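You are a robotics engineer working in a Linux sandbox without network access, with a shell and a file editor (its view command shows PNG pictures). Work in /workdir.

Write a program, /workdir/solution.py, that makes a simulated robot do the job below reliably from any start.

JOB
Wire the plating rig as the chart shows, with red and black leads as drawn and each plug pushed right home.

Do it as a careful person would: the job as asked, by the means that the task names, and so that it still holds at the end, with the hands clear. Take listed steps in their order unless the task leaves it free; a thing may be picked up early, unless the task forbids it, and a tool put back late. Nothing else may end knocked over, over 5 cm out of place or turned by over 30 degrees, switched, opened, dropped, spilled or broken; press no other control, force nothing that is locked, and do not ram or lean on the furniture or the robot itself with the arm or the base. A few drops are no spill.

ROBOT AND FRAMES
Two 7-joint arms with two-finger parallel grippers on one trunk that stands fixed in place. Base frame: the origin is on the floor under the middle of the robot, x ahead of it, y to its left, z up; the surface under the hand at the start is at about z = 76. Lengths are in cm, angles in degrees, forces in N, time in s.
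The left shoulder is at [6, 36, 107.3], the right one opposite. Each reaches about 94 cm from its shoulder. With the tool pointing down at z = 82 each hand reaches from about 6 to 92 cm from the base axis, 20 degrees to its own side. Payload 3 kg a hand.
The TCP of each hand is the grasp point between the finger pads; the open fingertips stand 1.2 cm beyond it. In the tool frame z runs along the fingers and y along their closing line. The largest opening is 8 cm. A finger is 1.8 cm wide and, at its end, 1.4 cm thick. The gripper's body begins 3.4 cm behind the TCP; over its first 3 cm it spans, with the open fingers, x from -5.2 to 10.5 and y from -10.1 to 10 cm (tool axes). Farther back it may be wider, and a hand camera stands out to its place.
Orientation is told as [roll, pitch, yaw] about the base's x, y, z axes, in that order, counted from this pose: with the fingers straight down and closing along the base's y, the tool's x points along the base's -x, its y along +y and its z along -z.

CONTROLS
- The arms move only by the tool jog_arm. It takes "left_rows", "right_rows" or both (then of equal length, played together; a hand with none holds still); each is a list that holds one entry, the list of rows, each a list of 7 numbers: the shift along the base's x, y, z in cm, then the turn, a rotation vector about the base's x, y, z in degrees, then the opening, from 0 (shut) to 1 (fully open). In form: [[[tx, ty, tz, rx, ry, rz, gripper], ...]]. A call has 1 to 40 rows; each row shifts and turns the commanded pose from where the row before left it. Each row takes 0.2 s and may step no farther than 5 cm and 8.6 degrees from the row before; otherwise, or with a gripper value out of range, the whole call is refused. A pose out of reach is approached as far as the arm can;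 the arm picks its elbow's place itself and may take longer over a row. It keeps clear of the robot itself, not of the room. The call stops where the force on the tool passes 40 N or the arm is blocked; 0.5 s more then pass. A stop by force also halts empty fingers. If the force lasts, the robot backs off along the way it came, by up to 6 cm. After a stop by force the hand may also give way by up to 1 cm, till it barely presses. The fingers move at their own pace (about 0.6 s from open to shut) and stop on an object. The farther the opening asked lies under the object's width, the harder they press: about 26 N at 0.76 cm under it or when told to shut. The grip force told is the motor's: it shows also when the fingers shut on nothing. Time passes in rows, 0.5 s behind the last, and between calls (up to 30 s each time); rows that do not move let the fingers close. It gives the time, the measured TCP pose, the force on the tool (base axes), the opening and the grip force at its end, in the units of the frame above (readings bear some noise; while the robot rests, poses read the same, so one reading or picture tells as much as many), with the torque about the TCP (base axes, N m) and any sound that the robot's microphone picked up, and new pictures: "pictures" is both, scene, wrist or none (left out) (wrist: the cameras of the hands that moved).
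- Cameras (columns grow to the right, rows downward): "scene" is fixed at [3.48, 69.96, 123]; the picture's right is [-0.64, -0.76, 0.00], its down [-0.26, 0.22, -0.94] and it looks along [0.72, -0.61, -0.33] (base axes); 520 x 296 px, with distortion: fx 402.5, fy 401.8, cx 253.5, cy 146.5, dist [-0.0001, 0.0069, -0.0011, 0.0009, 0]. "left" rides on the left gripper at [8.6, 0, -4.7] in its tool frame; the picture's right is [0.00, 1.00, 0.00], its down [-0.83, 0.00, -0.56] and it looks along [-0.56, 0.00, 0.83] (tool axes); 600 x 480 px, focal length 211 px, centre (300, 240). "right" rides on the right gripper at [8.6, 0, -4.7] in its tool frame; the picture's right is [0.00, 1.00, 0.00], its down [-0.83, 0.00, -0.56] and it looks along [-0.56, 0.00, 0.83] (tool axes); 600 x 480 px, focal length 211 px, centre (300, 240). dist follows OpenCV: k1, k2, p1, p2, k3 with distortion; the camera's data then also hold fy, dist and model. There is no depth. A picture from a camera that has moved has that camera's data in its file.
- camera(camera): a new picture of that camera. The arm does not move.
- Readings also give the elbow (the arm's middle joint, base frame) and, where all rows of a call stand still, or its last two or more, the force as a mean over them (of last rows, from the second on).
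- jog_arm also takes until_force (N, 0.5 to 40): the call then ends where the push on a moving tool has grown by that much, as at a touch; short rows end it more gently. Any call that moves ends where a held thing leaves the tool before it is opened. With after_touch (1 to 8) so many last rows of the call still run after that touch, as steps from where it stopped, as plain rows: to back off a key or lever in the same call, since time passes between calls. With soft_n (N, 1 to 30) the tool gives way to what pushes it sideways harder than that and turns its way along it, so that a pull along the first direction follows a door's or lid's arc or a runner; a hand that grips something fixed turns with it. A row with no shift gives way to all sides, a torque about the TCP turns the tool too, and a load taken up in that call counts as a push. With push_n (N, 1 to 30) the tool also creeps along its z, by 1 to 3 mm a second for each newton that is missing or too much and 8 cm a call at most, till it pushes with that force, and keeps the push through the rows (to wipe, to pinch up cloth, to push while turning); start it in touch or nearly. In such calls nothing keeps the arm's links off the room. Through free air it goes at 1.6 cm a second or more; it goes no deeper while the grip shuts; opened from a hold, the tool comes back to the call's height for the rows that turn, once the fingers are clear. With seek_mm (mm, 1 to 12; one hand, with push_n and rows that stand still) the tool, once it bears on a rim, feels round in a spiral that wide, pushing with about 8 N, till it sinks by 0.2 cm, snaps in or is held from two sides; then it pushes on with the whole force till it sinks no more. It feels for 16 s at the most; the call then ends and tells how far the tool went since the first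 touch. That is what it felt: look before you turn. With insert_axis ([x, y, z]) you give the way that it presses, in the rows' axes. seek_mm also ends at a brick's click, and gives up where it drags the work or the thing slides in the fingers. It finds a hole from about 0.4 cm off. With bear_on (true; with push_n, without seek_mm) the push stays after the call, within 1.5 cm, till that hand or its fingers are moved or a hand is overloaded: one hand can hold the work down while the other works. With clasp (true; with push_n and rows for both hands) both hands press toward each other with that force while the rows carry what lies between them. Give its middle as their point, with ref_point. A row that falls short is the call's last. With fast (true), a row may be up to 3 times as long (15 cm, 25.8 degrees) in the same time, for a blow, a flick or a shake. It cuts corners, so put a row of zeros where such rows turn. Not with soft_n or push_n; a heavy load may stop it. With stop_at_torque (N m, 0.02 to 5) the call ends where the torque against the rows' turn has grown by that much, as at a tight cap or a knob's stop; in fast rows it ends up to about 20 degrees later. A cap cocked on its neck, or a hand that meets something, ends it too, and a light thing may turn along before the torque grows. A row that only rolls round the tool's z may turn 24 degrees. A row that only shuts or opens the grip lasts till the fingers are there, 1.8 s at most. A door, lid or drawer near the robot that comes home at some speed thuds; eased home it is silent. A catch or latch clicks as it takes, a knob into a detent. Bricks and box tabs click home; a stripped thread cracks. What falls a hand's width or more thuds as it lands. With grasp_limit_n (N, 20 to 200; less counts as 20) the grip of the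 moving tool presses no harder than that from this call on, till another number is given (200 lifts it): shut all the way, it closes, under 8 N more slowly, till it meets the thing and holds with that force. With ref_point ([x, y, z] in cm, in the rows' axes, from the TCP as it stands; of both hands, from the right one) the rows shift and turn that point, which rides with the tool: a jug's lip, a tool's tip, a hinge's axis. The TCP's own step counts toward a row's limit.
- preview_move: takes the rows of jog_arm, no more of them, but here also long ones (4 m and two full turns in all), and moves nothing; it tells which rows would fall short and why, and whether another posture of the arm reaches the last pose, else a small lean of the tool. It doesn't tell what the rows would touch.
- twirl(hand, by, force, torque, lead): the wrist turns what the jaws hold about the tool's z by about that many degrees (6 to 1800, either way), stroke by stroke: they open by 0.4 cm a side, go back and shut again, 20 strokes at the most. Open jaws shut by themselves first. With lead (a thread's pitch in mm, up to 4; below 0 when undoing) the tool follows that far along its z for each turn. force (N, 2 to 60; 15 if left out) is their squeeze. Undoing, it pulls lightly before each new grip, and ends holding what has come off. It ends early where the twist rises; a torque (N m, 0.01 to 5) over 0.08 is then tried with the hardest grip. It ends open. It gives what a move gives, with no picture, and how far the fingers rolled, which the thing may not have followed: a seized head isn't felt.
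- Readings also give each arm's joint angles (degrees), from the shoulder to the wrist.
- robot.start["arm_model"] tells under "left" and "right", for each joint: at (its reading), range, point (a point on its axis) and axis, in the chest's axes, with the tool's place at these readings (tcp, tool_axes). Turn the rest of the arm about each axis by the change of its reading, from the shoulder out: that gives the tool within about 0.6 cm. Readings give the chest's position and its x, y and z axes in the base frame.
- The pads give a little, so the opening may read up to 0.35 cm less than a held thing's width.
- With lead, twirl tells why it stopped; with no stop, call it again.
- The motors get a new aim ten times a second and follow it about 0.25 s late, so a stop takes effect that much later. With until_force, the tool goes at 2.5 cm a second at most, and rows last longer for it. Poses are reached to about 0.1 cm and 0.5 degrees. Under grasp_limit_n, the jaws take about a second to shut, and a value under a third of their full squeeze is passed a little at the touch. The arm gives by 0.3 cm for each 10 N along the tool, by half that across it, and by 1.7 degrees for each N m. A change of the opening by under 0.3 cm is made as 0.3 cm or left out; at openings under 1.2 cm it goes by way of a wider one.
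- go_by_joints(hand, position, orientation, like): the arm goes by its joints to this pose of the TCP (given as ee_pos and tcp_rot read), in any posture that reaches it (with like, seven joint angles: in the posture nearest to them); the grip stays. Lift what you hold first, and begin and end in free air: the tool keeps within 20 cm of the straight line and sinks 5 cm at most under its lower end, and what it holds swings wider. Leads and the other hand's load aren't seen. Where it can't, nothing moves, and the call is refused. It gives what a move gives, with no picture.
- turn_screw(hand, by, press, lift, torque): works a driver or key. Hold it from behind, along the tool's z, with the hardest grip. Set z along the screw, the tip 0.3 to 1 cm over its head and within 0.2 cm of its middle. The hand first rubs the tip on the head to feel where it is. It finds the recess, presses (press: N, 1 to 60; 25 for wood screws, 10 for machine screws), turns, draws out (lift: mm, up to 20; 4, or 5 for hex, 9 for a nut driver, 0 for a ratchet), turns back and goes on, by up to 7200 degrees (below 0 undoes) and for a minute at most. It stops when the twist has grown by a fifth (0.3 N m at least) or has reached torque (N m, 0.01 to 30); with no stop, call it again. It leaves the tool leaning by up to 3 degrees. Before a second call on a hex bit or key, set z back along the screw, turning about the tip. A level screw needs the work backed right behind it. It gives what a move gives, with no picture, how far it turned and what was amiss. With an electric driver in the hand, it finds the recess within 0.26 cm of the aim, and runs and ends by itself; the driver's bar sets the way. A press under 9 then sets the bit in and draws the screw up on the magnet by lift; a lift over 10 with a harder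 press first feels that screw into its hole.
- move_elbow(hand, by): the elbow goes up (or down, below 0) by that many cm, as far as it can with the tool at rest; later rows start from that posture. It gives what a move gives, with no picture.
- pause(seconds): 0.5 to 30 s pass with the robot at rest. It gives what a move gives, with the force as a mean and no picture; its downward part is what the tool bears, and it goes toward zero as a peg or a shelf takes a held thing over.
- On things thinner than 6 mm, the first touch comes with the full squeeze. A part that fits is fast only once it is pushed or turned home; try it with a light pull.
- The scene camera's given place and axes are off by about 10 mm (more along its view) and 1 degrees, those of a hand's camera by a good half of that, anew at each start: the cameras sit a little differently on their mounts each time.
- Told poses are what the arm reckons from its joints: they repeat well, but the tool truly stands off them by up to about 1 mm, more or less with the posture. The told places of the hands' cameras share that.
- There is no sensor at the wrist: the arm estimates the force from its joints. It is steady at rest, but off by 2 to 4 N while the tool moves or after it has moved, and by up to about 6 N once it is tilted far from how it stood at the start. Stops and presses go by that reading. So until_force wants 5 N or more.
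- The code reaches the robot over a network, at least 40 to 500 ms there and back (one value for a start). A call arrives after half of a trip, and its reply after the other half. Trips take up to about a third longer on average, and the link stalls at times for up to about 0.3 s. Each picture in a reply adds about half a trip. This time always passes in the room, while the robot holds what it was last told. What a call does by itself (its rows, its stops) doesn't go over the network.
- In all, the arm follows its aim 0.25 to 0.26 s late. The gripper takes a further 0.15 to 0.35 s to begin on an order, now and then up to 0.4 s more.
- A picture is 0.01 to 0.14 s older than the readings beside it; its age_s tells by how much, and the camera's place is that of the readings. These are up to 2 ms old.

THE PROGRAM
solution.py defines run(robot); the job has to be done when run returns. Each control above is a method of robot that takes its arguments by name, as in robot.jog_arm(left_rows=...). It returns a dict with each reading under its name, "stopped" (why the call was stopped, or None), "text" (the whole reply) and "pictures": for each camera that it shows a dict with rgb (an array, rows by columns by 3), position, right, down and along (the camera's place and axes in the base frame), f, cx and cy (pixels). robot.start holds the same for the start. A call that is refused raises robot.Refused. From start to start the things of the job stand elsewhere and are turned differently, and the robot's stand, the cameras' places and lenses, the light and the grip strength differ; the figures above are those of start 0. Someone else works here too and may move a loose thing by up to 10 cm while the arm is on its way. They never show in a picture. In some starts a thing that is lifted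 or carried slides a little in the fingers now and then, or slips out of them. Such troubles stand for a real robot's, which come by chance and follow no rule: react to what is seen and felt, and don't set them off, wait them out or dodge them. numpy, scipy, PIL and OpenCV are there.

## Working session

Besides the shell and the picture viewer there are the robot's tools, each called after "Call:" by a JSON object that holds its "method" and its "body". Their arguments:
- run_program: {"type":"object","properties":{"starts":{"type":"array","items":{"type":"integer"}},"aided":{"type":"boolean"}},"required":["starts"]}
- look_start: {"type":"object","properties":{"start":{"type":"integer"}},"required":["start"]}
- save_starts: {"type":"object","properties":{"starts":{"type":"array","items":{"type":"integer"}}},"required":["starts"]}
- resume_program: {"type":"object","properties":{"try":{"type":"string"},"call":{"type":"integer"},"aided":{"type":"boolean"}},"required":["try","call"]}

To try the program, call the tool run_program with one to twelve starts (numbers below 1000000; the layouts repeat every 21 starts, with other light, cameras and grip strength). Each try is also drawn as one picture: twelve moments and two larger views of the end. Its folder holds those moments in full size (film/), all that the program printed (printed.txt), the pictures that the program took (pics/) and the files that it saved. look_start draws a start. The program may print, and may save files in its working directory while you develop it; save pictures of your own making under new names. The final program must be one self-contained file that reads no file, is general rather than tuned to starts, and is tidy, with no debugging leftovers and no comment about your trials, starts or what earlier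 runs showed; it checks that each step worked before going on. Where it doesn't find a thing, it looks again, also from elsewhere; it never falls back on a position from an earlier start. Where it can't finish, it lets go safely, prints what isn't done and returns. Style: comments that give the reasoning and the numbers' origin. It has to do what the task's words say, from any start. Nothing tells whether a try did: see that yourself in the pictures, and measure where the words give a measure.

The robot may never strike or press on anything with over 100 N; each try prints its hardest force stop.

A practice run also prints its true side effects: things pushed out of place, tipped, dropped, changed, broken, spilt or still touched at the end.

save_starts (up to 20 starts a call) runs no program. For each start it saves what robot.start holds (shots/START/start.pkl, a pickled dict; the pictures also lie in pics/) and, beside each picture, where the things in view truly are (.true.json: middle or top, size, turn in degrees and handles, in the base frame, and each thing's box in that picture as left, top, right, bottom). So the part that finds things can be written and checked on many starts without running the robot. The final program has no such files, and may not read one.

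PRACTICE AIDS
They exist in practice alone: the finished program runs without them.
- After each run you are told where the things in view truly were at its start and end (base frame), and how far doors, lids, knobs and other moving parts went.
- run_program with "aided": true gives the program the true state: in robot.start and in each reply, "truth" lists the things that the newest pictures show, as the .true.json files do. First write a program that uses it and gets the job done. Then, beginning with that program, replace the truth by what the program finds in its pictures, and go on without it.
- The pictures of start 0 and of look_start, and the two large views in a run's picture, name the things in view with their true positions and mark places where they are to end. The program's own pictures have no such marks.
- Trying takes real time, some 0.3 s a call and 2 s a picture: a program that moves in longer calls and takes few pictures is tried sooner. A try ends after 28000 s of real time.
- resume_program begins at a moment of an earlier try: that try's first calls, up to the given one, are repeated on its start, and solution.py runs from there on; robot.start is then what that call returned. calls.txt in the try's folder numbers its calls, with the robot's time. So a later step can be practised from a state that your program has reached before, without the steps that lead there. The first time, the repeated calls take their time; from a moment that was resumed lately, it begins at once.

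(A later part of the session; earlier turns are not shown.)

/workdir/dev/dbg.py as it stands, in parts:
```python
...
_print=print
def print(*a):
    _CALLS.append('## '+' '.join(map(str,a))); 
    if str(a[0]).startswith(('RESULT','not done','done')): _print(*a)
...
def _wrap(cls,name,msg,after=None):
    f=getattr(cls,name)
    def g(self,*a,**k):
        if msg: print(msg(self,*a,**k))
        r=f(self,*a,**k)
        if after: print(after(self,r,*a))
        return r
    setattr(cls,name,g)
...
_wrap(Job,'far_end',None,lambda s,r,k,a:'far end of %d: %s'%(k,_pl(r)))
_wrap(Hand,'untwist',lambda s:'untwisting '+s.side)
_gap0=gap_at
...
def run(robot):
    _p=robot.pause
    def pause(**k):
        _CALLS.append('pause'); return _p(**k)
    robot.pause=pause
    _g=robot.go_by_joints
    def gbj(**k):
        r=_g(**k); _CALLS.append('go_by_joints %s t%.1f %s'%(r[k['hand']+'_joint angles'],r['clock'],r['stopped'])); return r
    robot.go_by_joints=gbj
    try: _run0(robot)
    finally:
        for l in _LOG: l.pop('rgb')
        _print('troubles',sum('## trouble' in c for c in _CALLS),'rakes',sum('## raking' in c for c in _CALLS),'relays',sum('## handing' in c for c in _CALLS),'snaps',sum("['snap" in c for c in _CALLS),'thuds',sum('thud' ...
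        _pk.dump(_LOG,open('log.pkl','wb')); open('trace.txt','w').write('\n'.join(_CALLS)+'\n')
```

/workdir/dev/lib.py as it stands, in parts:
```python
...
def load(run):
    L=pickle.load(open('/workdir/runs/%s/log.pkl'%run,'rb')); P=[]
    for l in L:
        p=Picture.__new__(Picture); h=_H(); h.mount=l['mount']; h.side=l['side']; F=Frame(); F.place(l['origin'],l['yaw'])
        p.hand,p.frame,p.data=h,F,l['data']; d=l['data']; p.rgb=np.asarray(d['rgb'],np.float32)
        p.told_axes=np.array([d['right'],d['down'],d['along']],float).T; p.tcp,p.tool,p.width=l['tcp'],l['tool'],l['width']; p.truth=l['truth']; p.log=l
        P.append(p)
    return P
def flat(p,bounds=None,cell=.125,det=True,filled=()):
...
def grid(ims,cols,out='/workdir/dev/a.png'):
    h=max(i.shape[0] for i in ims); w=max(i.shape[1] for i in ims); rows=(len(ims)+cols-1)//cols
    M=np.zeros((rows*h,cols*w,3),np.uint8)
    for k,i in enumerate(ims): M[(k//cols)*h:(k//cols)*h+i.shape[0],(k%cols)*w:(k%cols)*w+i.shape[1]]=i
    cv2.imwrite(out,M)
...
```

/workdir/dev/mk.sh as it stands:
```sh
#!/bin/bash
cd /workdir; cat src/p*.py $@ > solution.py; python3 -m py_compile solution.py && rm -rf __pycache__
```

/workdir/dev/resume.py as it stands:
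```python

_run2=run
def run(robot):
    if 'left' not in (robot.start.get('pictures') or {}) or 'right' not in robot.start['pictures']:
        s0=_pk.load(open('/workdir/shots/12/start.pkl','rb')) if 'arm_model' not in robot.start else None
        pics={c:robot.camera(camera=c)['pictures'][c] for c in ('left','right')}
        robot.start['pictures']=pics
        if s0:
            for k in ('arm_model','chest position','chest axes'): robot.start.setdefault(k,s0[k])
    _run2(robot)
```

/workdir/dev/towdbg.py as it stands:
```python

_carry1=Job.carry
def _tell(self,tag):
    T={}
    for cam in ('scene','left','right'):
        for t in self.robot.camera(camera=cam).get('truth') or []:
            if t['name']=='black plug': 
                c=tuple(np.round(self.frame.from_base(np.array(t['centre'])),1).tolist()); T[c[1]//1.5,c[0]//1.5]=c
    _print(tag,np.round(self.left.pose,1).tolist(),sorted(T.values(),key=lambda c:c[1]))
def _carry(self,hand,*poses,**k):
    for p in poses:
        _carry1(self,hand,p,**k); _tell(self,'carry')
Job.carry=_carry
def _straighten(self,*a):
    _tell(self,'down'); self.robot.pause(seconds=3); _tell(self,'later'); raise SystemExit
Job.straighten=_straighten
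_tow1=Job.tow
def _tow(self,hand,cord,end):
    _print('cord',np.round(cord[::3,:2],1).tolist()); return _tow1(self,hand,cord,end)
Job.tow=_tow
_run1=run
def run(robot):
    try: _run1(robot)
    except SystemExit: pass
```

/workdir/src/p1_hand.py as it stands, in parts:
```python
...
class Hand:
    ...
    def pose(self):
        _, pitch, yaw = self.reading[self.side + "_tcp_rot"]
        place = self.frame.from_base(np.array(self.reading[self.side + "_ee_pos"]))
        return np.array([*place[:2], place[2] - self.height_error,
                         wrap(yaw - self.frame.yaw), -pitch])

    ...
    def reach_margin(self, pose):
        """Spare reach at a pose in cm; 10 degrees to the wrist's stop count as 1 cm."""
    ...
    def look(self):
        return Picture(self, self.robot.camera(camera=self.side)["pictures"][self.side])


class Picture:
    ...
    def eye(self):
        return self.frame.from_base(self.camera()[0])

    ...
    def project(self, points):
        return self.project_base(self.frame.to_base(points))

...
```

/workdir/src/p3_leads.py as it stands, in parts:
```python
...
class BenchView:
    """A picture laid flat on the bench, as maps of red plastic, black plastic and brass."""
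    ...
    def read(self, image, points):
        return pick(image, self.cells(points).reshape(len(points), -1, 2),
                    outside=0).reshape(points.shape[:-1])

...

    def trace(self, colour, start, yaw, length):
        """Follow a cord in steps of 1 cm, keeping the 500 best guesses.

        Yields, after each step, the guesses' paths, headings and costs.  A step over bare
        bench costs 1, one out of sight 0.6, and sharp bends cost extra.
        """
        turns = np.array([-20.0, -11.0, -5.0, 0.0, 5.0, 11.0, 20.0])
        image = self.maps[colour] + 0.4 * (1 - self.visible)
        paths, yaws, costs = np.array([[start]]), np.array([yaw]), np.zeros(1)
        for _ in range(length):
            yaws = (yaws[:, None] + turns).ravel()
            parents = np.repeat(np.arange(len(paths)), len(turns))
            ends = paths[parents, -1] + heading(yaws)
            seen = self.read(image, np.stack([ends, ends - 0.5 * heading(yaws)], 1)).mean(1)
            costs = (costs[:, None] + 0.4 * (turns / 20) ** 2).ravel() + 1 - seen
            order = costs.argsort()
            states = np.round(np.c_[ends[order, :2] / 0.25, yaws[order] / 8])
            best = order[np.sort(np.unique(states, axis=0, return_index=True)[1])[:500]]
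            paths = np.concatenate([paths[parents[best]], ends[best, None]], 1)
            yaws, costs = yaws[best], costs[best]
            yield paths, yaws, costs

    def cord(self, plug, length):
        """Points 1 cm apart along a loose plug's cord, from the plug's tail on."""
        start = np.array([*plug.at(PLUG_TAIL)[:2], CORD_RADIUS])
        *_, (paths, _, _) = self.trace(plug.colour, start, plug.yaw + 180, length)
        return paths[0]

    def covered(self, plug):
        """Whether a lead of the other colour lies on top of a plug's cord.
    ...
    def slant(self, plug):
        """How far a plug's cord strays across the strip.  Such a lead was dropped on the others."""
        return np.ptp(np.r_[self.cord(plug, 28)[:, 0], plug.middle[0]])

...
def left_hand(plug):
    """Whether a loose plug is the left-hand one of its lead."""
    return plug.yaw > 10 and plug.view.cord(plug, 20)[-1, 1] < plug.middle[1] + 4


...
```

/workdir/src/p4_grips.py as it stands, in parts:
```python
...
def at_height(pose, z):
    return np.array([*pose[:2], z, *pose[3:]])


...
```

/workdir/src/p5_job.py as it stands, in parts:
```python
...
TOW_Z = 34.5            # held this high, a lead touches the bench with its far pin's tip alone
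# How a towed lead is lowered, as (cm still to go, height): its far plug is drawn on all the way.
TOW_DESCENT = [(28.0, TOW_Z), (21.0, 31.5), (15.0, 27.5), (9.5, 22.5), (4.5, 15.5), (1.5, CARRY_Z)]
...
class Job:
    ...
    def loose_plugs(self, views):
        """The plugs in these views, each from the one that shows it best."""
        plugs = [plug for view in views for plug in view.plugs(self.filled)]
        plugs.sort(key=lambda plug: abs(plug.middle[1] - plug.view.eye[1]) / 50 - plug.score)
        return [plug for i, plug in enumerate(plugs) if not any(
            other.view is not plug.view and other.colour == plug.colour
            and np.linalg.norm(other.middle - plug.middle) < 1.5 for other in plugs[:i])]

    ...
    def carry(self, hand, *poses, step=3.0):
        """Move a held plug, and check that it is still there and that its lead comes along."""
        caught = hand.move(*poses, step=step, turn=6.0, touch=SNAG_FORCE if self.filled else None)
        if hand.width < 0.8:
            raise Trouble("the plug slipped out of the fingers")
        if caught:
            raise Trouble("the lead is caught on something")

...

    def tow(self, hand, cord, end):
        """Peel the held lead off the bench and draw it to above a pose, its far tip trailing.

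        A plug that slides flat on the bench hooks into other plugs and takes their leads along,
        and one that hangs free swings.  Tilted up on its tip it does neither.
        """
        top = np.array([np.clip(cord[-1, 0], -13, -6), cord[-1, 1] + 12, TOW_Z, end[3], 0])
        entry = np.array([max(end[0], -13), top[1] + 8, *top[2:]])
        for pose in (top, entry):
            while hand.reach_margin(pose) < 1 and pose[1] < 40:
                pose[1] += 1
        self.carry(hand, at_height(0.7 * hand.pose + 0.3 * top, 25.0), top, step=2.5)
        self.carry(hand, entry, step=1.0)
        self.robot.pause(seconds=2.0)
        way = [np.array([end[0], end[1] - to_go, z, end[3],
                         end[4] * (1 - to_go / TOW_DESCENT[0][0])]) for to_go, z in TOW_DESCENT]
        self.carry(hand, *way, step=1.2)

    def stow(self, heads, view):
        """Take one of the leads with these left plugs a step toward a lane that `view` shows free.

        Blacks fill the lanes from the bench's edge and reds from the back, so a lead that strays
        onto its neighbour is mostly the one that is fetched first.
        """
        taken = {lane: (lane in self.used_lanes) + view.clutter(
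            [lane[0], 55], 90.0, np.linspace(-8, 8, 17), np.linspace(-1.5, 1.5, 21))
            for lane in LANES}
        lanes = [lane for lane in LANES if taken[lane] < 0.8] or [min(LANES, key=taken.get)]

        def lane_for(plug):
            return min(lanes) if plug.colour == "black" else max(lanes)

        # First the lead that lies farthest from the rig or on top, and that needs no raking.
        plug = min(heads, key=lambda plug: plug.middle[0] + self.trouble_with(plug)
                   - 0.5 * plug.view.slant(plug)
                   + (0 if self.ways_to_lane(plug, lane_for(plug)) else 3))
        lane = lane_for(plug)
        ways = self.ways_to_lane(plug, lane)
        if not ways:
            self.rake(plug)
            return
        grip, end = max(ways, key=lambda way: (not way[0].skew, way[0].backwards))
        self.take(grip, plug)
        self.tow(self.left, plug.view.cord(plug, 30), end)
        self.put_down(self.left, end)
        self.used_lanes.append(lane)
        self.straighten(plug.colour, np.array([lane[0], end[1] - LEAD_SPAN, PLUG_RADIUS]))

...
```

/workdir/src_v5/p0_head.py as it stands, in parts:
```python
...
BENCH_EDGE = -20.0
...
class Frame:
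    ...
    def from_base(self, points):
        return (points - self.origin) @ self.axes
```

Call:
{"method": "resume_program", "body": {"try": "035_start5010", "call": 90, "aided": true}}

```text
start 5010: the program ran to its end; ended at 304 s after 97 calls; force stops 0; side effects: pl black4 a on the floor; pl black4 b on the floor; picture: runs/037_start5010/film.png
truly, at the start (base frame, cm): red lead middle [62.3, 3.2, 76.3]; red plug middle [61.8, 23.4, 76.6], turned 1.0 degrees; red plug middle [62.2, -17.0, 76.7], turned 177.0 degrees; black lead middle [66.8, 9.4, 76.4]; black plug middle [67.6, 29.6, 76.6], turned -3.0 degrees; black plug middle [65.3, -10.8, 76.6], turned 177.0 degrees; red lead middle [67.6, -1.9, 76.3]; red plug middle [68.7, 18.3, 76.6], turned 177.0 degrees; red plug middle [66.6, -22.1, 76.6], turned -2.0 degrees; black lead middle [69.7, 6.0, 76.5]; black plug middle [70.9, 25.9, 76.6], turned 1.0 degrees; black plug middle [62.2, -12.1, 77.2], turned 146.0 degrees; red lead middle [72.7, -4.4, 76.3]; red plug middle [74.1, 15.7, 76.6], turned 176.0 degrees; red plug middle [71.5, -24.6, 76.6], turned -5.0 degrees
truly, at the end (base frame, cm): red lead middle [75.1, 57.6, 76.3]; red plug middle [74.5, 77.8, 76.7], turned -179.0 degrees; red plug middle [75.5, 37.4, 76.7], turned 1.0 degrees; black lead middle [64.0, 68.8, 76.3]; black plug middle [63.9, 89.0, 76.7], turned -4.0 degrees; black plug middle [64.2, 48.6, 76.7], turned 179.0 degrees; red lead middle [67.6, -1.9, 76.3]; red plug middle [68.7, 18.3, 76.6], turned 176.0 degrees; red plug middle [66.6, -22.1, 76.6], turned -2.0 degrees; black lead middle [57.5, 75.3, 0.5]; black plug middle [43.1, 74.8, 0.7], turned 43.0 degrees; black plug middle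 [58.3, 90.2, 0.7], turned 33.0 degrees; red lead middle [72.7, -4.4, 76.3]; red plug middle [74.0, 15.7, 76.7], turned 175.0 degrees; red plug middle [71.4, -24.6, 76.7], turned -3.0 degrees; corner block middle [93.0, 82.0, 78.5], turned -90.0 degrees
truly, parts that move: bronze bushing slides from 0 (shut) to 18 (open) mm: 0 at the start, 0 to 0 on the way, 0 at the end
carry [-7.7, 32.6, 8.9, -61.7, -0.0] [(-19.6, 1.5, 0.6), (-7.7, 32.7, 7.8), (-14.9, 45.6, 0.7)]
cord [[-6.5, 29.7], [-4.8, 27.2], [-3.8, 24.4], [-2.8, 21.6], [-2.9, 18.6], [-3.2, 15.6], [-3.9, 12.7], [-5.5, 10.2], [-7.7, 8.2], [-10.0, 6.3], [-12.5, 4.7]]
carry [-9.1, 27.8, 24.9, -70.2, 0.1] [(-22.0, 17.9, -7.5), (-22.0, 18.3, -7.5), (-21.2, 20.5, -7.5), (-9.2, 27.9, 23.9), (-14.9, 45.6, 0.7)]
carry [-12.6, 16.6, 34.5, -90.0, -0.0] [(-20.9, 8.2, -1.0), (-12.5, 16.8, 33.5), (-14.9, 45.6, 0.7)]
carry [-11.2, 24.8, 34.5, -90.0, 0.2] [(-20.9, 18.6, -0.7), (-11.2, 24.9, 33.5), (-14.9, 45.6, 0.7)]
carry [-11.3, 54.2, 34.6, -90.0, -0.0] [(-14.9, 45.6, 0.7), (-21.0, 48.8, -0.8), (-11.3, 54.4, 33.5)]
carry [-11.2, 61.2, 31.5, -90.0, -0.0] [(-14.9, 45.6, 0.7), (-21.1, 51.3, -3.5), (-11.1, 61.3, 30.4)]
carry [-11.3, 67.2, 27.4, -90.0, -0.1] [(-14.9, 45.6, 0.7), (-21.3, 54.9, -6.8), (-11.2, 67.3, 26.4)]
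carry [-11.2, 72.7, 22.5, -90.1, -0.4] [(-14.9, 45.6, 0.7), (-11.1, 72.9, 21.5), (-15.2, 86.0, 0.7)]
carry [-11.2, 77.8, 15.5, -90.1, -0.0] [(-14.9, 45.6, 0.7), (-11.1, 77.9, 14.4), (-15.2, 86.0, 0.7)]
carry [-11.2, 80.7, 8.8, -90.1, 0.2] [(-14.9, 45.6, 0.7), (-11.1, 80.9, 7.8), (-15.2, 86.0, 0.7)]
carry [-11.1, 82.2, 3.1, -90.1, -0.0] [(-14.9, 45.6, 0.7), (-11.1, 82.4, 2.2), (-15.2, 86.0, 0.7)]
down [-11.2, 82.2, 12.4, -89.8, 0.2] [(-14.9, 45.6, 0.7), (-36.0, 71.8, -75.3), (-15.2, 86.0, 0.7), (-20.8, 87.2, -75.3)]
later [-11.2, 82.2, 12.4, -89.8, 0.2] [(-14.9, 45.6, 0.7), (-36.0, 71.8, -75.3), (-15.2, 86.0, 0.7), (-20.8, 87.2, -75.3)]
troubles 0 rakes 0 relays 0 snaps 0 thuds 2 untwist 0 repush 0
```

```bash
cd /workdir && cp -r src src_v6 && python3 - <<'E'
def sub(f,a,b):
    p='src/'+f; s=open(p).read(); assert s.count(a)==1,(f,a,s.count(a)); open(p,'w').write(s.replace(a,b))
f='p5_job.py'
sub(f,'''# How a towed lead is lowered''','''HOIST_Z = 40.5          # and held this high, it hangs 2 cm clear of the bench
# How a towed lead is lowered''')
sub(f,'''        self.carry(hand, entry, step=1.0)
        self.robot.pause(seconds=2.0)
        way =''','''        self.carry(hand, entry, step=1.0)
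        self.robot.pause(seconds=2.0)
        for _ in range(3):
            if not self.overhangs(hand, colour):
                break
            # Let go like this, the lead would slide off the bench.  Lift its far plug back on.
            high = np.array([-8.0, entry[1], HOIST_Z, *entry[3:]])
            while hand.reach_margin(high) < 1 and high[0] > -13:
                high[0] -= 1
            self.carry(hand, at_height(hand.pose, HOIST_Z), high, step=0.4)
            self.robot.pause(seconds=5.0)
            self.carry(hand, at_height(high, TOW_Z), step=0.4)
        way =''')
sub(f,'''    def tow(self, hand, cord, end):''','''    def overhangs(self, hand, colour):
        """Whether the lead that hangs from a hand reaches to the bench's edge."""
        y = hand.pose[1]
        view = BenchView(hand.look(), ((BENCH_EDGE - 1, -8), (y - 22, y + 8)), 0.125)
        return view.at_edge(colour) > 0.5

    def tow(self, hand, plug, end):''')
sub(f,'''        top = np.array([np.clip(cord[-1, 0], -13, -6), cord[-1, 1] + 12, TOW_Z, end[3], 0])
''','''        x, y, _ = plug.view.cord(plug, 30)[-1]
        top = np.array([np.clip(x, -13, -6), y + 12, TOW_Z, end[3], 0])
''')
sub(f,'self.overhangs(hand, colour):','self.overhangs(hand, plug.colour):')
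sub(f,'self.tow(self.left, plug.view.cord(plug, 30), end)','self.tow(self.left, plug, end)')
sub('p3_leads.py','''    def trace(self, colour, start, yaw, length):''','''    def at_edge(self, colour):
        """0 to 1: how surely a lead of a colour crosses the last centimetre of the bench."""
        first, last = (round((BENCH_EDGE + x - self.corner[0]) / self.cell) for x in (0.4, 1.2))
        rows = cv2.dilate(self.maps[colour][first:last], np.ones((1, round(1.5 / self.cell))))
        return rows.min(0).max()

    def trace(self, colour, start, yaw, length):''')
s=open('dev/towdbg.py').read()
s=s.replace('''def _tow(self,hand,cord,end):
    _print('cord',np.round(cord[::3,:2],1).tolist()); return _tow1(self,hand,cord,end)
Job.tow=_tow
''','')
open('dev/towdbg.py','w').write(s)
s=open('dev/dbg.py').read()
s=s.replace("_wrap(Hand,'untwist'","_wrap(BenchView,'at_edge',None,lambda s,r,c:'edge %s %.2f'%(c,r))\n_wrap(Hand,'untwist'")
s=s.replace("'repush',","'edge',[c.split()[-1] for c in _CALLS if c.startswith('## edge')],'repush',")
open('dev/dbg.py','w').write(s)
E
dev/mk.sh dev/dbg.py dev/towdbg.py dev/resume.py; cat dev/lib.py
```

```text
import pickle,time,json,sys,glob
exec(''.join(open(f).read() for f in sorted(glob.glob('/workdir/src/p*.py'))))
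class _H: pass
def load(run):
    L=pickle.load(open('/workdir/runs/%s/log.pkl'%run,'rb')); P=[]
    for l in L:
        p=Picture.__new__(Picture); h=_H(); h.mount=l['mount']; h.side=l['side']; F=Frame(); F.place(l['origin'],l['yaw'])
        p.hand,p.frame,p.data=h,F,l['data']; d=l['data']; p.rgb=np.asarray(d['rgb'],np.float32)
        p.told_axes=np.array([d['right'],d['down'],d['along']],float).T; p.tcp,p.tool,p.width=l['tcp'],l['tool'],l['width']; p.truth=l['truth']; p.log=l
        P.append(p)
    return P
def flat(p,bounds=None,cell=.125,det=True,filled=()):
    e=p.eye
    if bounds is None: bounds=((-22,4),(e[1]-40,e[1]+40))
    v=BenchView(p,bounds,cell); a=np.clip(v.rgb*140/np.median(v.rgb[v.visible>0]),0,255).astype(np.uint8)[::-1,::-1,::-1].copy()
    H,W=a.shape[:2]
    def px(q): c=v.cells(np.array(q,float)); return (int(W-1-c[0]),int(H-1-c[1]))
    if det:
        for q in v.plugs(filled):
            cv2.line(a,px(q.at(3.2)),px(q.at(5)),(0,255,0),1); cv2.putText(a,'%.2f'%q.score,tuple(np.array(px(q.middle))+[-12,-7]),0,.35,(0,255,255),1)
    for y in range(-40,100,10):
        c=px([bounds[0][0]+.3,y,.4]); cv2.putText(a,str(y),(c[0]-6,c[1]),0,.35,(255,255,0),1)
    return a,v
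def grid(ims,cols,out='/workdir/dev/a.png'):
    h=max(i.shape[0] for i in ims); w=max(i.shape[1] for i in ims); rows=(len(ims)+cols-1)//cols
    M=np.zeros((rows*h,cols*w,3),np.uint8)
    for k,i in enumerate(ims): M[(k//cols)*h:(k//cols)*h+i.shape[0],(k%cols)*w:(k%cols)*w+i.shape[1]]=i
    cv2.imwrite(out,M)
def label(a,t): cv2.putText(a,t,(3,12),0,.45,(255,255,255),1); return a
def true_plugs(p):
    out=[]; T=p.truth or []
    for t in T:
        if t['name'].endswith('plug'):
            c=np.array(t['centre']); yaw=None
            ends={tuple(e) for u in T if u['name']==t['name'].split()[0]+' lead' for e in u['corners'] if abs(np.linalg.norm(np.array(e)-c)-2.7)<.2}
            if len(ends)==1: d=c-np.array(list(ends)[0]); yaw=np.degrees(np.arctan2(d[1],d[0]))-p.frame.yaw
            out.append((t['name'].split()[0],p.frame.from_base(c),yaw))
    return out
def start_pics(i):
    class R: pass
    r=R(); r.start=pickle.load(open('/workdir/shots/%d/start.pkl'%i,'rb'))
    F=Frame(); H=[Hand(r,s,F) for s in('left','right')]
    P=[Picture(h,r.start['pictures'][h.side]) for h in H]
    F.place(*find_rig(P,76))
    for s in (4,2,1): adjust(F,H,[(p,find_sockets(p,s)) for p in P])
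    T=[t for c in ['scene','left','right'] for t in json.load(open('/workdir/shots/%d/pics/000_%s.true.json'%(i,c)))['things']]
    for p in P: p.truth=list({tuple(t['centre']):t for t in T}.values())
    return P
```

Call:
{"method": "resume_program", "body": {"try": "035_start5010", "call": 90, "aided": true}}

```text
start 5010: the program ran to its end; ended at 304 s after 98 calls; force stops 0; side effects: pl black4 a on the floor; pl black4 b on the floor; picture: runs/038_start5010/film.png
truly, at the start (base frame, cm): red lead middle [62.3, 3.2, 76.3]; red plug middle [61.8, 23.4, 76.6], turned 1.0 degrees; red plug middle [62.2, -17.0, 76.7], turned 177.0 degrees; black lead middle [66.8, 9.4, 76.4]; black plug middle [67.6, 29.6, 76.6], turned -3.0 degrees; black plug middle [65.3, -10.8, 76.6], turned 177.0 degrees; red lead middle [67.6, -1.9, 76.3]; red plug middle [68.7, 18.3, 76.6], turned 177.0 degrees; red plug middle [66.6, -22.1, 76.6], turned -2.0 degrees; black lead middle [69.7, 6.0, 76.5]; black plug middle [70.9, 25.9, 76.6], turned 1.0 degrees; black plug middle [62.2, -12.1, 77.2], turned 146.0 degrees; red lead middle [72.7, -4.4, 76.3]; red plug middle [74.1, 15.7, 76.6], turned 176.0 degrees; red plug middle [71.5, -24.6, 76.6], turned -5.0 degrees
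truly, at the end (base frame, cm): red lead middle [75.1, 57.6, 76.3]; red plug middle [74.5, 77.8, 76.7], turned -179.0 degrees; red plug middle [75.5, 37.4, 76.7], turned 1.0 degrees; black lead middle [64.0, 68.8, 76.3]; black plug middle [63.9, 89.0, 76.7], turned -4.0 degrees; black plug middle [64.2, 48.6, 76.7], turned 175.0 degrees; red lead middle [67.6, -1.9, 76.3]; red plug middle [68.7, 18.3, 76.6], turned 176.0 degrees; red plug middle [66.6, -22.1, 76.6], turned -2.0 degrees; black lead middle [66.4, 78.5, 0.5]; black plug middle [54.4, 79.7, 0.7], turned 29.0 degrees; black plug middle [62.9, 91.1, 0.7], turned -128.0 degrees; red lead middle [72.7, -4.4, 76.3]; red plug middle [74.0, 15.7, 76.7], turned 175.0 degrees; red plug middle [71.4, -24.6, 76.7], turned -4.0 degrees; corner block middle [93.0, 82.0, 78.5], turned -90.0 degrees
truly, parts that move: caliper jaw slides from 0 (shut) to 130 (open) mm: -0 at the start, -0 to -0 on the way, -0 at the end; right wing nut turns from 0 (shut) to 1440 (open) degrees: -0 at the start, -0 to -0 on the way, -0 at the end; bronze bushing slides from 0 (shut) to 18 (open) mm: 0 at the start, 0 to 0 on the way, 0 at the end
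carry [-7.6, 32.4, 8.8, -62.0, -0.1] [(-19.5, 1.5, 0.6), (-7.6, 32.6, 7.7), (-14.7, 45.6, 0.7)]
carry [-9.0, 27.6, 25.0, -70.1, -0.1] [(-22.0, 16.3, -6.8), (-21.1, 19.0, -7.8), (-21.8, 19.8, -7.7), (-9.1, 27.9, 24.0), (-14.7, 45.6, 0.7)]
carry [-12.6, 16.7, 34.5, -90.2, 0.1] [(-20.8, 7.9, -1.2), (-12.5, 16.9, 33.4), (-14.7, 45.6, 0.7)]
carry [-11.1, 24.6, 34.6, -90.1, 0.1] [(-20.8, 16.7, -0.9), (-11.1, 24.8, 33.5), (-14.7, 45.6, 0.7)]
carry [-11.1, 54.1, 34.5, -90.1, 0.2] [(-14.7, 45.6, 0.7), (-20.8, 46.4, -0.9), (-11.1, 54.3, 33.5)]
carry [-11.2, 61.2, 31.5, -90.2, -0.1] [(-14.7, 45.6, 0.7), (-20.9, 51.1, -3.7), (-11.1, 61.4, 30.5)]
carry [-11.3, 67.2, 27.6, -89.9, -0.1] [(-14.7, 45.6, 0.7), (-21.1, 55.7, -7.2), (-11.2, 67.4, 26.5)]
carry [-11.1, 72.7, 22.4, -89.9, -0.2] [(-14.7, 45.6, 0.7), (-11.1, 73.0, 21.4), (-15.0, 86.0, 0.7)]
carry [-11.3, 77.7, 15.6, -89.9, 0.1] [(-14.7, 45.6, 0.7), (-11.2, 77.9, 14.5), (-15.0, 86.0, 0.7)]
carry [-11.2, 80.7, 8.8, -89.9, 0.1] [(-14.7, 45.6, 0.7), (-11.1, 81.0, 7.7), (-15.0, 86.0, 0.7)]
carry [-11.2, 82.3, 3.1, -89.9, 0.1] [(-14.7, 45.6, 0.7), (-11.2, 82.5, 2.1), (-15.0, 86.0, 0.7)]
down [-11.2, 82.1, 12.4, -90.5, -0.2] [(-14.7, 45.6, 0.7), (-24.5, 76.7, -75.3), (-15.0, 86.0, 0.7), (-16.0, 88.1, -75.3)]
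later [-11.2, 82.1, 12.4, -90.5, -0.2] [(-14.7, 45.6, 0.7), (-24.5, 76.7, -75.3), (-15.0, 86.0, 0.7), (-16.0, 88.1, -75.3)]
troubles 0 rakes 0 relays 0 snaps 0 thuds 2 untwist 0 edge ['0.05'] repush 0
```

```bash
cd /workdir && python3 - <<'E'
exec(open('/workdir/dev/lib.py').read())
p=load('038_start5010')[-1]
a=np.ascontiguousarray(p.rgb.astype(np.uint8)[...,::-1])
for y in np.arange(0,40,2.):
    u=p.project(np.array([-20,y,0.])); cv2.circle(a,tuple(np.int32(u)),1,(0,255,0),-1)
y=p.frame.from_base(p.tcp)[1]
b,v=flat(p,((-26,-4),(y-22,y+8)),.06,False)
grid([cv2.resize(a,None,fx=1.3,fy=1.3),b],2)
E
```

```text
(no output)
```

View /workdir/dev/a.png

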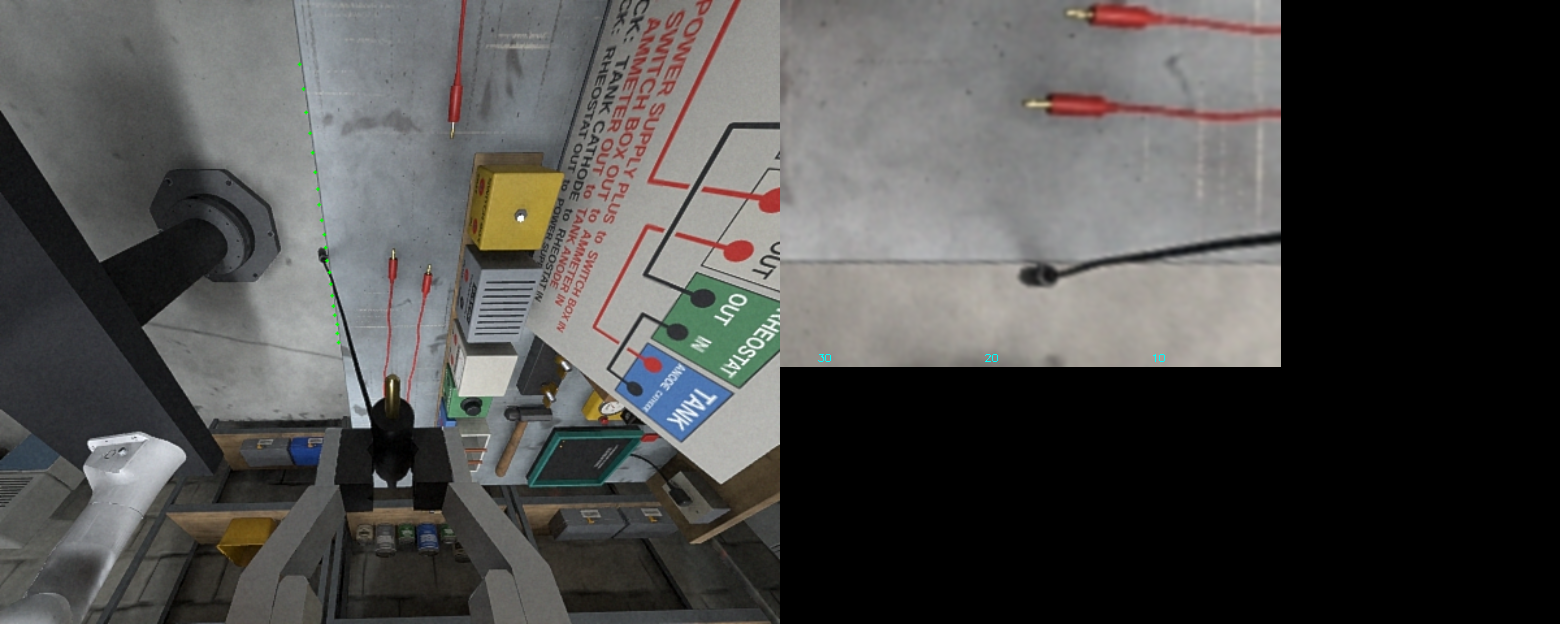

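```bash
cd /workdir && python3 - <<'E'
def sub(f,a,b):
    p='src/'+f; s=open(p).read(); assert s.count(a)==1,(f,a,s.count(a)); open(p,'w').write(s.replace(a,b))
sub('p3_leads.py','''for x in (0.4, 1.2))
        rows = cv2.dilate(self.maps[colour][first:last], np.ones((1, round(1.5 / self.cell))))
        return rows.min(0).max()
''','''for x in (0.25, 1.0))
        return self.maps[colour][first:last].max(1).min()
''')
sub('p5_job.py','(y - 22, y + 8)), 0.125)','(y - 28, y + 4)), 0.125)')
sub('p5_job.py','view.at_edge(colour) > 0.5','view.at_edge(colour) > 0.7      # stains reach about half way to black')
exec(open('/workdir/dev/lib.py').read())
p=load('038_start5010')[-1]; y=p.frame.from_base(p.tcp)[1]
v=BenchView(p,((BENCH_EDGE - 1, -8), (y - 28, y + 4)), 0.125); print(v.at_edge('black'),v.at_edge('red'))
E
dev/mk.sh dev/dbg.py dev/towdbg.py dev/resume.py
```

```text
0.95102984 0.0
```

Call:
{"method": "resume_program", "body": {"try": "035_start5010", "call": 90, "aided": true}}

```text
start 5010: the program ran to its end; ended at 328 s after 112 calls; force stops 0; side effects: none; picture: runs/039_start5010/film.png
truly, at the start (base frame, cm): red lead middle [62.3, 3.2, 76.3]; red plug middle [61.8, 23.4, 76.6], turned 1.0 degrees; red plug middle [62.2, -17.0, 76.7], turned 177.0 degrees; black lead middle [66.8, 9.4, 76.4]; black plug middle [67.6, 29.6, 76.6], turned -3.0 degrees; black plug middle [65.3, -10.8, 76.6], turned 177.0 degrees; red lead middle [67.6, -1.9, 76.3]; red plug middle [68.7, 18.3, 76.6], turned 177.0 degrees; red plug middle [66.6, -22.1, 76.6], turned -2.0 degrees; black lead middle [69.7, 6.0, 76.5]; black plug middle [70.9, 25.9, 76.6], turned 1.0 degrees; black plug middle [62.2, -12.1, 77.2], turned 146.0 degrees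; red lead middle [72.7, -4.4, 76.3]; red plug middle [74.1, 15.7, 76.6], turned 176.0 degrees; red plug middle [71.5, -24.6, 76.6], turned -5.0 degrees
truly, at the end (base frame, cm): red lead middle [75.1, 57.6, 76.3]; red plug middle [74.5, 77.8, 76.7], turned -179.0 degrees; red plug middle [75.5, 37.4, 76.7], turned 1.0 degrees; black lead middle [64.0, 68.8, 76.3]; black plug middle [63.9, 89.0, 76.7], turned -105.0 degrees; black plug middle [64.2, 48.6, 76.7], turned 173.0 degrees; red lead middle [67.6, -1.9, 76.3]; red plug middle [68.6, 18.3, 76.6], turned 82.0 degrees; red plug middle [66.5, -22.1, 76.7], turned 146.0 degrees; black lead middle [68.1, 65.4, 76.3]; black plug middle [68.4, 85.4, 76.6], turned -174.0 degrees; black plug middle [69.3, 45.3, 76.7], turned 8.0 degrees; red lead middle [72.7, -4.4, 76.3]; red plug middle [74.0, 15.7, 76.7], turned 175.0 degrees; red plug middle [71.4, -24.6, 76.7], turned -3.0 degrees; corner block middle [93.0, 82.0, 78.5], turned -90.0 degrees
truly, parts that move: caliper jaw slides from 0 (shut) to 130 (open) mm: -0 at the start, -0 to -0 on the way, -0 at the end; right wing nut turns from 0 (shut) to 1440 (open) degrees: -0 at the start, -0 to -0 on the way, -0 at the end; bronze bushing slides from 0 (shut) to 18 (open) mm: 0 at the start, 0 to 0 on the way, 0 at the end
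carry [-7.6, 32.4, 8.8, -61.8, -0.2] [(-19.6, 1.6, 0.6), (-7.8, 32.6, 7.8), (-14.8, 45.6, 0.7)]
carry [-8.7, 27.7, 25.1, -70.1, -0.2] [(-22.1, 17.3, -7.1), (-21.6, 18.6, -7.2), (-8.8, 28.0, 24.1), (-14.8, 45.6, 0.7)]
carry [-11.5, 16.9, 34.5, -90.1, -0.0] [(-20.8, 8.4, -0.7), (-11.5, 17.2, 33.5), (-14.8, 45.6, 0.7)]
carry [-11.1, 24.9, 34.5, -90.1, -0.1] [(-20.8, 16.2, -0.6), (-11.2, 25.2, 33.5), (-14.8, 45.6, 0.7)]
carry [-11.2, 24.9, 40.5, -90.2, -0.2] [(-11.3, 17.7, 3.9), (-12.0, 18.3, 3.8), (-11.2, 25.2, 39.5), (-14.8, 45.6, 0.7)]
carry [-7.9, 24.9, 40.5, -90.2, 0.1] [(-8.8, 17.7, 3.9), (-7.9, 25.2, 39.5), (-14.8, 45.6, 0.7)]
carry [-8.0, 24.9, 34.5, -89.6, 0.2] [(-8.9, 15.7, 2.0), (-8.1, 25.2, 33.5), (-14.8, 45.6, 0.7)]
carry [-11.3, 54.2, 34.5, -90.2, 0.1] [(-10.2, 33.7, 2.0), (-14.8, 45.6, 0.7), (-11.3, 54.4, 33.5)]
carry [-11.2, 61.2, 31.5, -90.2, -0.2] [(-10.6, 39.0, 1.1), (-14.8, 45.6, 0.7), (-11.2, 61.5, 30.4)]
carry [-11.2, 67.3, 27.5, -90.2, -0.2] [(-10.5, 39.5, 1.0), (-14.8, 45.6, 0.7), (-11.2, 67.5, 26.5), (-15.1, 86.0, 0.7)]
carry [-11.2, 72.7, 22.5, -89.7, -0.0] [(-10.3, 39.9, 1.0), (-14.8, 45.6, 0.7), (-11.2, 73.0, 21.5), (-15.1, 86.0, 0.7)]
carry [-11.2, 77.7, 15.6, -90.2, 0.1] [(-10.4, 41.7, 0.7), (-14.8, 45.6, 0.7), (-11.2, 78.0, 14.5), (-15.1, 86.0, 0.7)]
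carry [-11.2, 80.7, 8.7, -90.2, -0.2] [(-10.4, 42.0, 0.7), (-14.8, 45.6, 0.7), (-11.2, 81.0, 7.7), (-15.1, 86.0, 0.7)]
carry [-11.2, 82.2, 3.2, -89.7, 0.2] [(-10.4, 42.3, 0.7), (-14.8, 45.6, 0.7), (-11.2, 82.5, 2.2), (-15.1, 86.0, 0.7)]
down [-11.2, 82.1, 12.4, -90.2, -0.0] [(-9.7, 42.3, 0.7), (-14.8, 45.6, 0.7), (-10.6, 82.4, 0.6), (-15.1, 86.0, 0.7)]
later [-11.2, 82.1, 12.4, -90.2, -0.0] [(-9.7, 42.3, 0.7), (-14.8, 45.6, 0.7), (-10.6, 82.4, 0.6), (-15.1, 86.0, 0.7)]
troubles 0 rakes 0 relays 0 snaps 0 thuds 0 untwist 0 edge ['1.00', '0.00'] repush 0
```

```bash
cd /workdir && cat > dev/same.py <<'E'
exec(open('/workdir/dev/lib.py').read())
import re
from multiprocessing import Pool
def one(d):
    run=d.split('/')[-1]; out=[]
    try: T=open(d+'/trace.txt').read().split('\n')
    except: return out
    P=load(run)
    for k,l in enumerate(T):
        if l.startswith('## inserting'): break
        if l.startswith('## plugs') and re.match('## (taking|raking)',T[k+1]):
            ids=[int(x.split('#')[-1]) for x in T[:k] if x.startswith('look')][-2:]
            if not (abs(P[ids[0]].eye[1]-45)<9): continue
            views=[BenchView(P[i],((BENCH_EDGE-1,9),(P[i].eye[1]-40,P[i].eye[1]+40)),.125) for i in ids]
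            j=Job.__new__(Job); j.filled=set()
            heads=[p for p in j.loose_plugs(views) if p.middle[1]<60 and left_hand(p)]
            C=[p.view.cord(p,36) for p in heads]
            m=re.search(r'([rb])\(([-\d.]+),([-\d.]+)\)',T[k+1]); c=np.array([float(m[2]),float(m[3])])
            for a,p in enumerate(heads):
                if np.linalg.norm(p.middle[:2]-c)>.6: continue
                for b,q in enumerate(heads):
                    if q is p or q.colour!=p.colour: continue
                    D=np.linalg.norm(C[a][:,None]-C[b][None],axis=-1)
                    if D.min()<1.0:
                        out.append('%s L%d %s %s(%.1f,%.1f) sl %.1f/%.1f U%d | other (%.1f,%.1f) sl %.1f/%.1f U%d d%.1f at %d'%(run[:3]+run[9:],int(run[9:])%21,T[k+1][3:7],p.colour[0],*p.middle[:2],p.view.slant(p),np.ptp(C[a][:,0]),p.view.covered(p),*q.middle[:2],q.view.slant(q),np.ptp(C[b][:,0]),q.view.covered(q),D.min(),(D.min(1)<1).argmax()))
    return out
with Pool(6) as pool:
    R=pool.map(one,sorted(sum([glob.glob('/workdir/runs/%s*'%r) for r in sys.argv[1:]],[]),key=lambda d:int(d.split('start')[-1])%21))
for o in R:
    for l in o: print(l)
E
OMP_NUM_THREADS=1 timeout 570 python3 dev/same.py 028 029 032 033
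```

```text
028211 L1 taki b(-15.9,33.8) sl 7.1/13.7 U0 | other (-3.7,30.3) sl 0.5/0.5 U0 d0.6 at 34
0321009 L1 taki b(-15.9,33.8) sl 5.9/14.4 U0 | other (-3.8,30.5) sl 0.8/14.1 U0 d0.1 at 28
0321012 L4 taki r(-13.2,7.6) sl 3.2/10.6 U0 | other (-2.7,12.2) sl 0.9/0.9 U0 d0.5 at 35
028220 L10 taki r(-16.3,12.2) sl 12.3/11.0 U0 | other (-11.0,20.7) sl 1.6/3.8 U0 d0.3 at 5
028220 L10 taki r(-16.2,6.5) sl 8.5/7.7 U1 | other (-11.1,20.7) sl 1.6/3.9 U0 d0.4 at 10
028220 L10 taki b(-13.4,17.3) sl 10.4/8.4 U0 | other (-4.9,23.5) sl 1.6/2.1 U0 d0.2 at 8
028220 L10 taki b(-13.1,17.8) sl 9.9/8.6 U0 | other (-4.8,23.6) sl 1.6/2.2 U0 d0.5 at 8
029346 L10 taki r(-16.3,12.1) sl 12.3/11.1 U0 | other (-11.1,20.7) sl 1.7/3.9 U0 d0.4 at 5
029346 L10 taki r(-16.3,6.5) sl 8.6/7.2 U0 | other (-11.1,20.6) sl 1.8/3.6 U0 d0.4 at 10
029367 L10 taki r(-16.2,12.1) sl 12.2/11.0 U0 | other (-11.0,20.8) sl 1.7/3.6 U0 d0.5 at 5
029367 L10 taki r(-16.1,6.6) sl 8.4/14.3 U0 | other (-11.0,20.7) sl 1.7/4.0 U0 d0.4 at 10
029325 L10 taki r(-16.2,12.2) sl 12.3/11.1 U0 | other (-11.0,20.8) sl 1.6/3.6 U0 d0.3 at 5
029325 L10 taki r(-16.4,6.5) sl 8.6/7.3 U0 | other (-11.0,20.7) sl 1.6/3.8 U0 d0.4 at 10
0321018 L10 taki r(-16.3,12.2) sl 12.3/11.3 U0 | other (-11.0,20.6) sl 1.6/3.8 U0 d0.2 at 5
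0321018 L10 taki r(-16.5,6.5) sl 8.5/7.4 U0 | other (-11.1,20.7) sl 1.8/4.1 U0 d0.4 at 10
028222 L12 taki b(-10.7,26.3) sl 2.0/2.3 U0 | other (-7.2,22.9) sl 4.9/7.7 U0 d0.4 at 32
029327 L12 taki b(-10.8,26.4) sl 1.8/1.7 U0 | other (-7.4,22.9) sl 3.8/7.1 U0 d0.3 at 35
0331020 L12 taki b(-10.9,26.3) sl 1.8/1.6 U0 | other (-7.6,22.9) sl 3.6/8.8 U0 d0.3 at 34
028224 L14 raki r(-10.7,11.6) sl 2.0/2.4 U0 | other (-2.8,8.8) sl 10.0/7.6 U0 d0.4 at 5
028224 L14 taki r(-11.8,11.7) sl 0.8/3.3 U0 | other (-2.8,8.7) sl 9.8/7.5 U0 d0.0 at 6
028224 L14 raki r(-3.1,10.0) sl 7.9/1.5 U0 | other (-4.8,16.1) sl 0.6/0.7 U0 d0.1 at 0
028224 L14 raki r(-9.7,9.7) sl 6.6/9.0 U0 | other (-8.6,15.3) sl 3.5/7.1 U0 d0.1 at 0
028224 L14 taki r(-12.4,10.2) sl 7.7/9.7 U0 | other (-12.6,15.9) sl 2.2/8.9 U0 d0.1 at 1
029350 L14 raki r(-10.7,11.6) sl 2.0/5.7 U0 | other (-2.5,8.5) sl 14.4/7.9 U0 d0.1 at 6
029350 L14 taki r(-12.9,11.9) sl 0.3/3.9 U0 | other (-2.5,8.6) sl 10.4/8.5 U0 d0.5 at 8
029350 L14 raki r(-1.8,9.2) sl 8.3/2.7 U0 | other (-4.6,16.1) sl 0.6/0.9 U0 d0.4 at 2
029350 L14 raki r(-7.4,15.1) sl 4.9/7.8 U1 | other (-7.9,9.0) sl 7.1/9.7 U0 d0.2 at 10
029350 L14 taki r(-10.8,9.3) sl 8.8/11.9 U0 | other (-9.2,14.8) sl 5.9/9.8 U0 d0.1 at 2
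029329 L14 raki r(-10.4,11.7) sl 2.0/5.6 U0 | other (-2.3,8.5) sl 14.4/12.2 U0 d0.3 at 7
029329 L14 taki r(-13.3,11.8) sl 1.2/5.0 U0 | other (-2.3,8.5) sl 14.5/12.2 U0 d0.2 at 8
029329 L14 raki r(-4.9,16.1) sl 6.8/0.8 U0 | other (-2.2,8.8) sl 10.4/13.2 U0 d0.4 at 6
029329 L14 taki r(-13.0,16.1) sl 6.6/6.1 U0 | other (-2.2,8.7) sl 10.5/8.3 U1 d0.4 at 14
029371 L14 raki r(-10.5,11.7) sl 2.1/2.6 U0 | other (-2.3,8.6) sl 14.6/8.0 U0 d0.1 at 7
029371 L14 taki r(-12.5,11.7) sl 0.4/3.7 U0 | other (-2.5,8.5) sl 10.2/8.3 U0 d0.5 at 7
029371 L14 raki r(-2.5,9.2) sl 9.3/1.3 U0 | other (-4.8,16.1) sl 0.5/0.5 U0 d0.2 at 0
029371 L14 raki r(-4.6,16.1) sl 0.5/0.6 U0 | other (-2.5,7.8) sl 11.9/2.3 U0 d0.4 at 7
029371 L14 taki r(-13.8,15.8) sl 7.8/6.8 U0 | other (-5.6,8.9) sl 8.8/5.9 U1 d0.2 at 9
0331022 L14 raki r(-10.5,11.5) sl 2.1/4.2 U0 | other (-2.3,8.6) sl 14.5/8.0 U0 d0.3 at 6
0331022 L14 taki r(-12.6,11.6) sl 0.4/3.0 U0 | other (-2.3,8.5) sl 14.6/8.7 U0 d0.4 at 8
0331022 L14 raki r(-2.4,8.9) sl 10.7/2.0 U0 | other (-4.7,16.1) sl 0.6/0.6 U0 d0.4 at 0
0331022 L14 raki r(-2.5,7.8) sl 12.5/10.5 U0 | other (-4.8,16.1) sl 0.4/0.5 U0 d0.5 at 0
0331022 L14 raki r(-3.9,6.5) sl 12.9/10.6 U0 | other (-4.8,16.0) sl 1.5/1.8 U0 d0.4 at 0
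0331022 L14 raki r(-3.9,7.0) sl 12.9/10.6 U0 | other (-4.9,15.8) sl 1.4/1.7 U0 d0.5 at 0
0331022 L14 raki r(-5.5,6.4) sl 12.3/9.8 U0 | other (-5.6,15.8) sl 2.5/3.0 U0 d0.7 at 0
0331022 L14 raki r(-5.3,6.8) sl 12.6/10.2 U0 | other (-5.7,15.8) sl 2.5/2.8 U0 d0.4 at 0
0331022 L14 taki r(-8.2,6.1) sl 11.3/8.9 U0 | other (-7.4,15.0) sl 4.6/5.3 U0 d0.5 at 0
028228 L18 taki r(-14.2,10.7) sl 4.5/9.0 U0 | other (-4.4,13.4) sl 1.7/1.7 U0 d0.3 at 33
0331026 L18 taki r(-14.2,10.6) sl 4.5/8.2 U0 | other (-4.4,13.3) sl 1.7/1.7 U0 d0.3 at 34
028230 L20 raki r(-3.8,26.4) sl 0.8/2.1 U0 | other (-2.6,17.0) sl 4.1/4.1 U0 d0.3 at 25
028230 L20 taki r(-13.0,26.3) sl 7.3/7.8 U0 | other (-2.7,17.0) sl 3.6/3.6 U0 d0.4 at 30
029335 L20 raki r(-4.0,26.4) sl 0.9/1.8 U0 | other (-2.7,16.9) sl 4.1/4.1 U0 d0.2 at 25
029335 L20 taki r(-13.1,26.3) sl 6.6/7.6 U0 | other (-2.7,16.9) sl 4.0/3.9 U0 d0.4 at 31
0331028 L20 raki r(-4.0,26.4) sl 0.8/2.3 U0 | other (-2.7,17.0) sl 4.0/3.9 U0 d0.2 at 25
0331028 L20 taki r(-13.7,26.0) sl 7.5/7.7 U0 | other (-2.7,17.0) sl 3.9/3.9 U0 d0.4 at 30
```

```bash
cd /workdir && dev/mk.sh dev/dbg.py && grep -n -A34 "def overhangs" solution.py
```

```text
1147:    def overhangs(self, hand, colour):
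1148-        """Whether the lead that hangs from a hand reaches to the bench's edge."""
1149-        y = hand.pose[1]
1150-        view = BenchView(hand.look(), ((BENCH_EDGE - 1, -8), (y - 28, y + 4)), 0.125)
1151-        return view.at_edge(colour) > 0.7      # stains reach about half way to black
1152-
1153-    def tow(self, hand, plug, end):
1154-        """Peel the held lead off the bench and draw it to above a pose, its far tip trailing.
1155-
1156-        A plug that slides flat on the bench hooks into other plugs and takes their leads along,
1157-        and one that hangs free swings.  Tilted up on its tip it does neither.
1158-        """
1159-        x, y, _ = plug.view.cord(plug, 30)[-1]
1160-        top = np.array([np.clip(x, -13, -6), y + 12, TOW_Z, end[3], 0])
1161-        entry = np.array([max(end[0], -13), top[1] + 8, *top[2:]])
1162-        for pose in (top, entry):
1163-            while hand.reach_margin(pose) < 1 and pose[1] < 40:
1164-                pose[1] += 1
1165-        self.carry(hand, at_height(0.7 * hand.pose + 0.3 * top, 25.0), top, step=2.5)
1166-        self.carry(hand, entry, step=1.0)
1167-        self.robot.pause(seconds=2.0)
1168-        for _ in range(3):
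1169-            if not self.overhangs(hand, plug.colour):
1170-                break
1171-            # Let go like this, the lead would slide off the bench.  Lift its far plug back on.
1172-            high = np.array([-8.0, entry[1], HOIST_Z, *entry[3:]])
1173-            while hand.reach_margin(high) < 1 and high[0] > -13:
1174-                high[0] -= 1
1175-            self.carry(hand, at_height(hand.pose, HOIST_Z), high, step=0.4)
1176-            self.robot.pause(seconds=5.0)
1177-            self.carry(hand, at_height(high, TOW_Z), step=0.4)
1178-        way = [np.array([end[0], end[1] - to_go, z, end[3],
1179-                         end[4] * (1 - to_go / TOW_DESCENT[0][0])]) for to_go, z in TOW_DESCENT]
1180-        self.carry(hand, *way, step=1.2)
1181-
```

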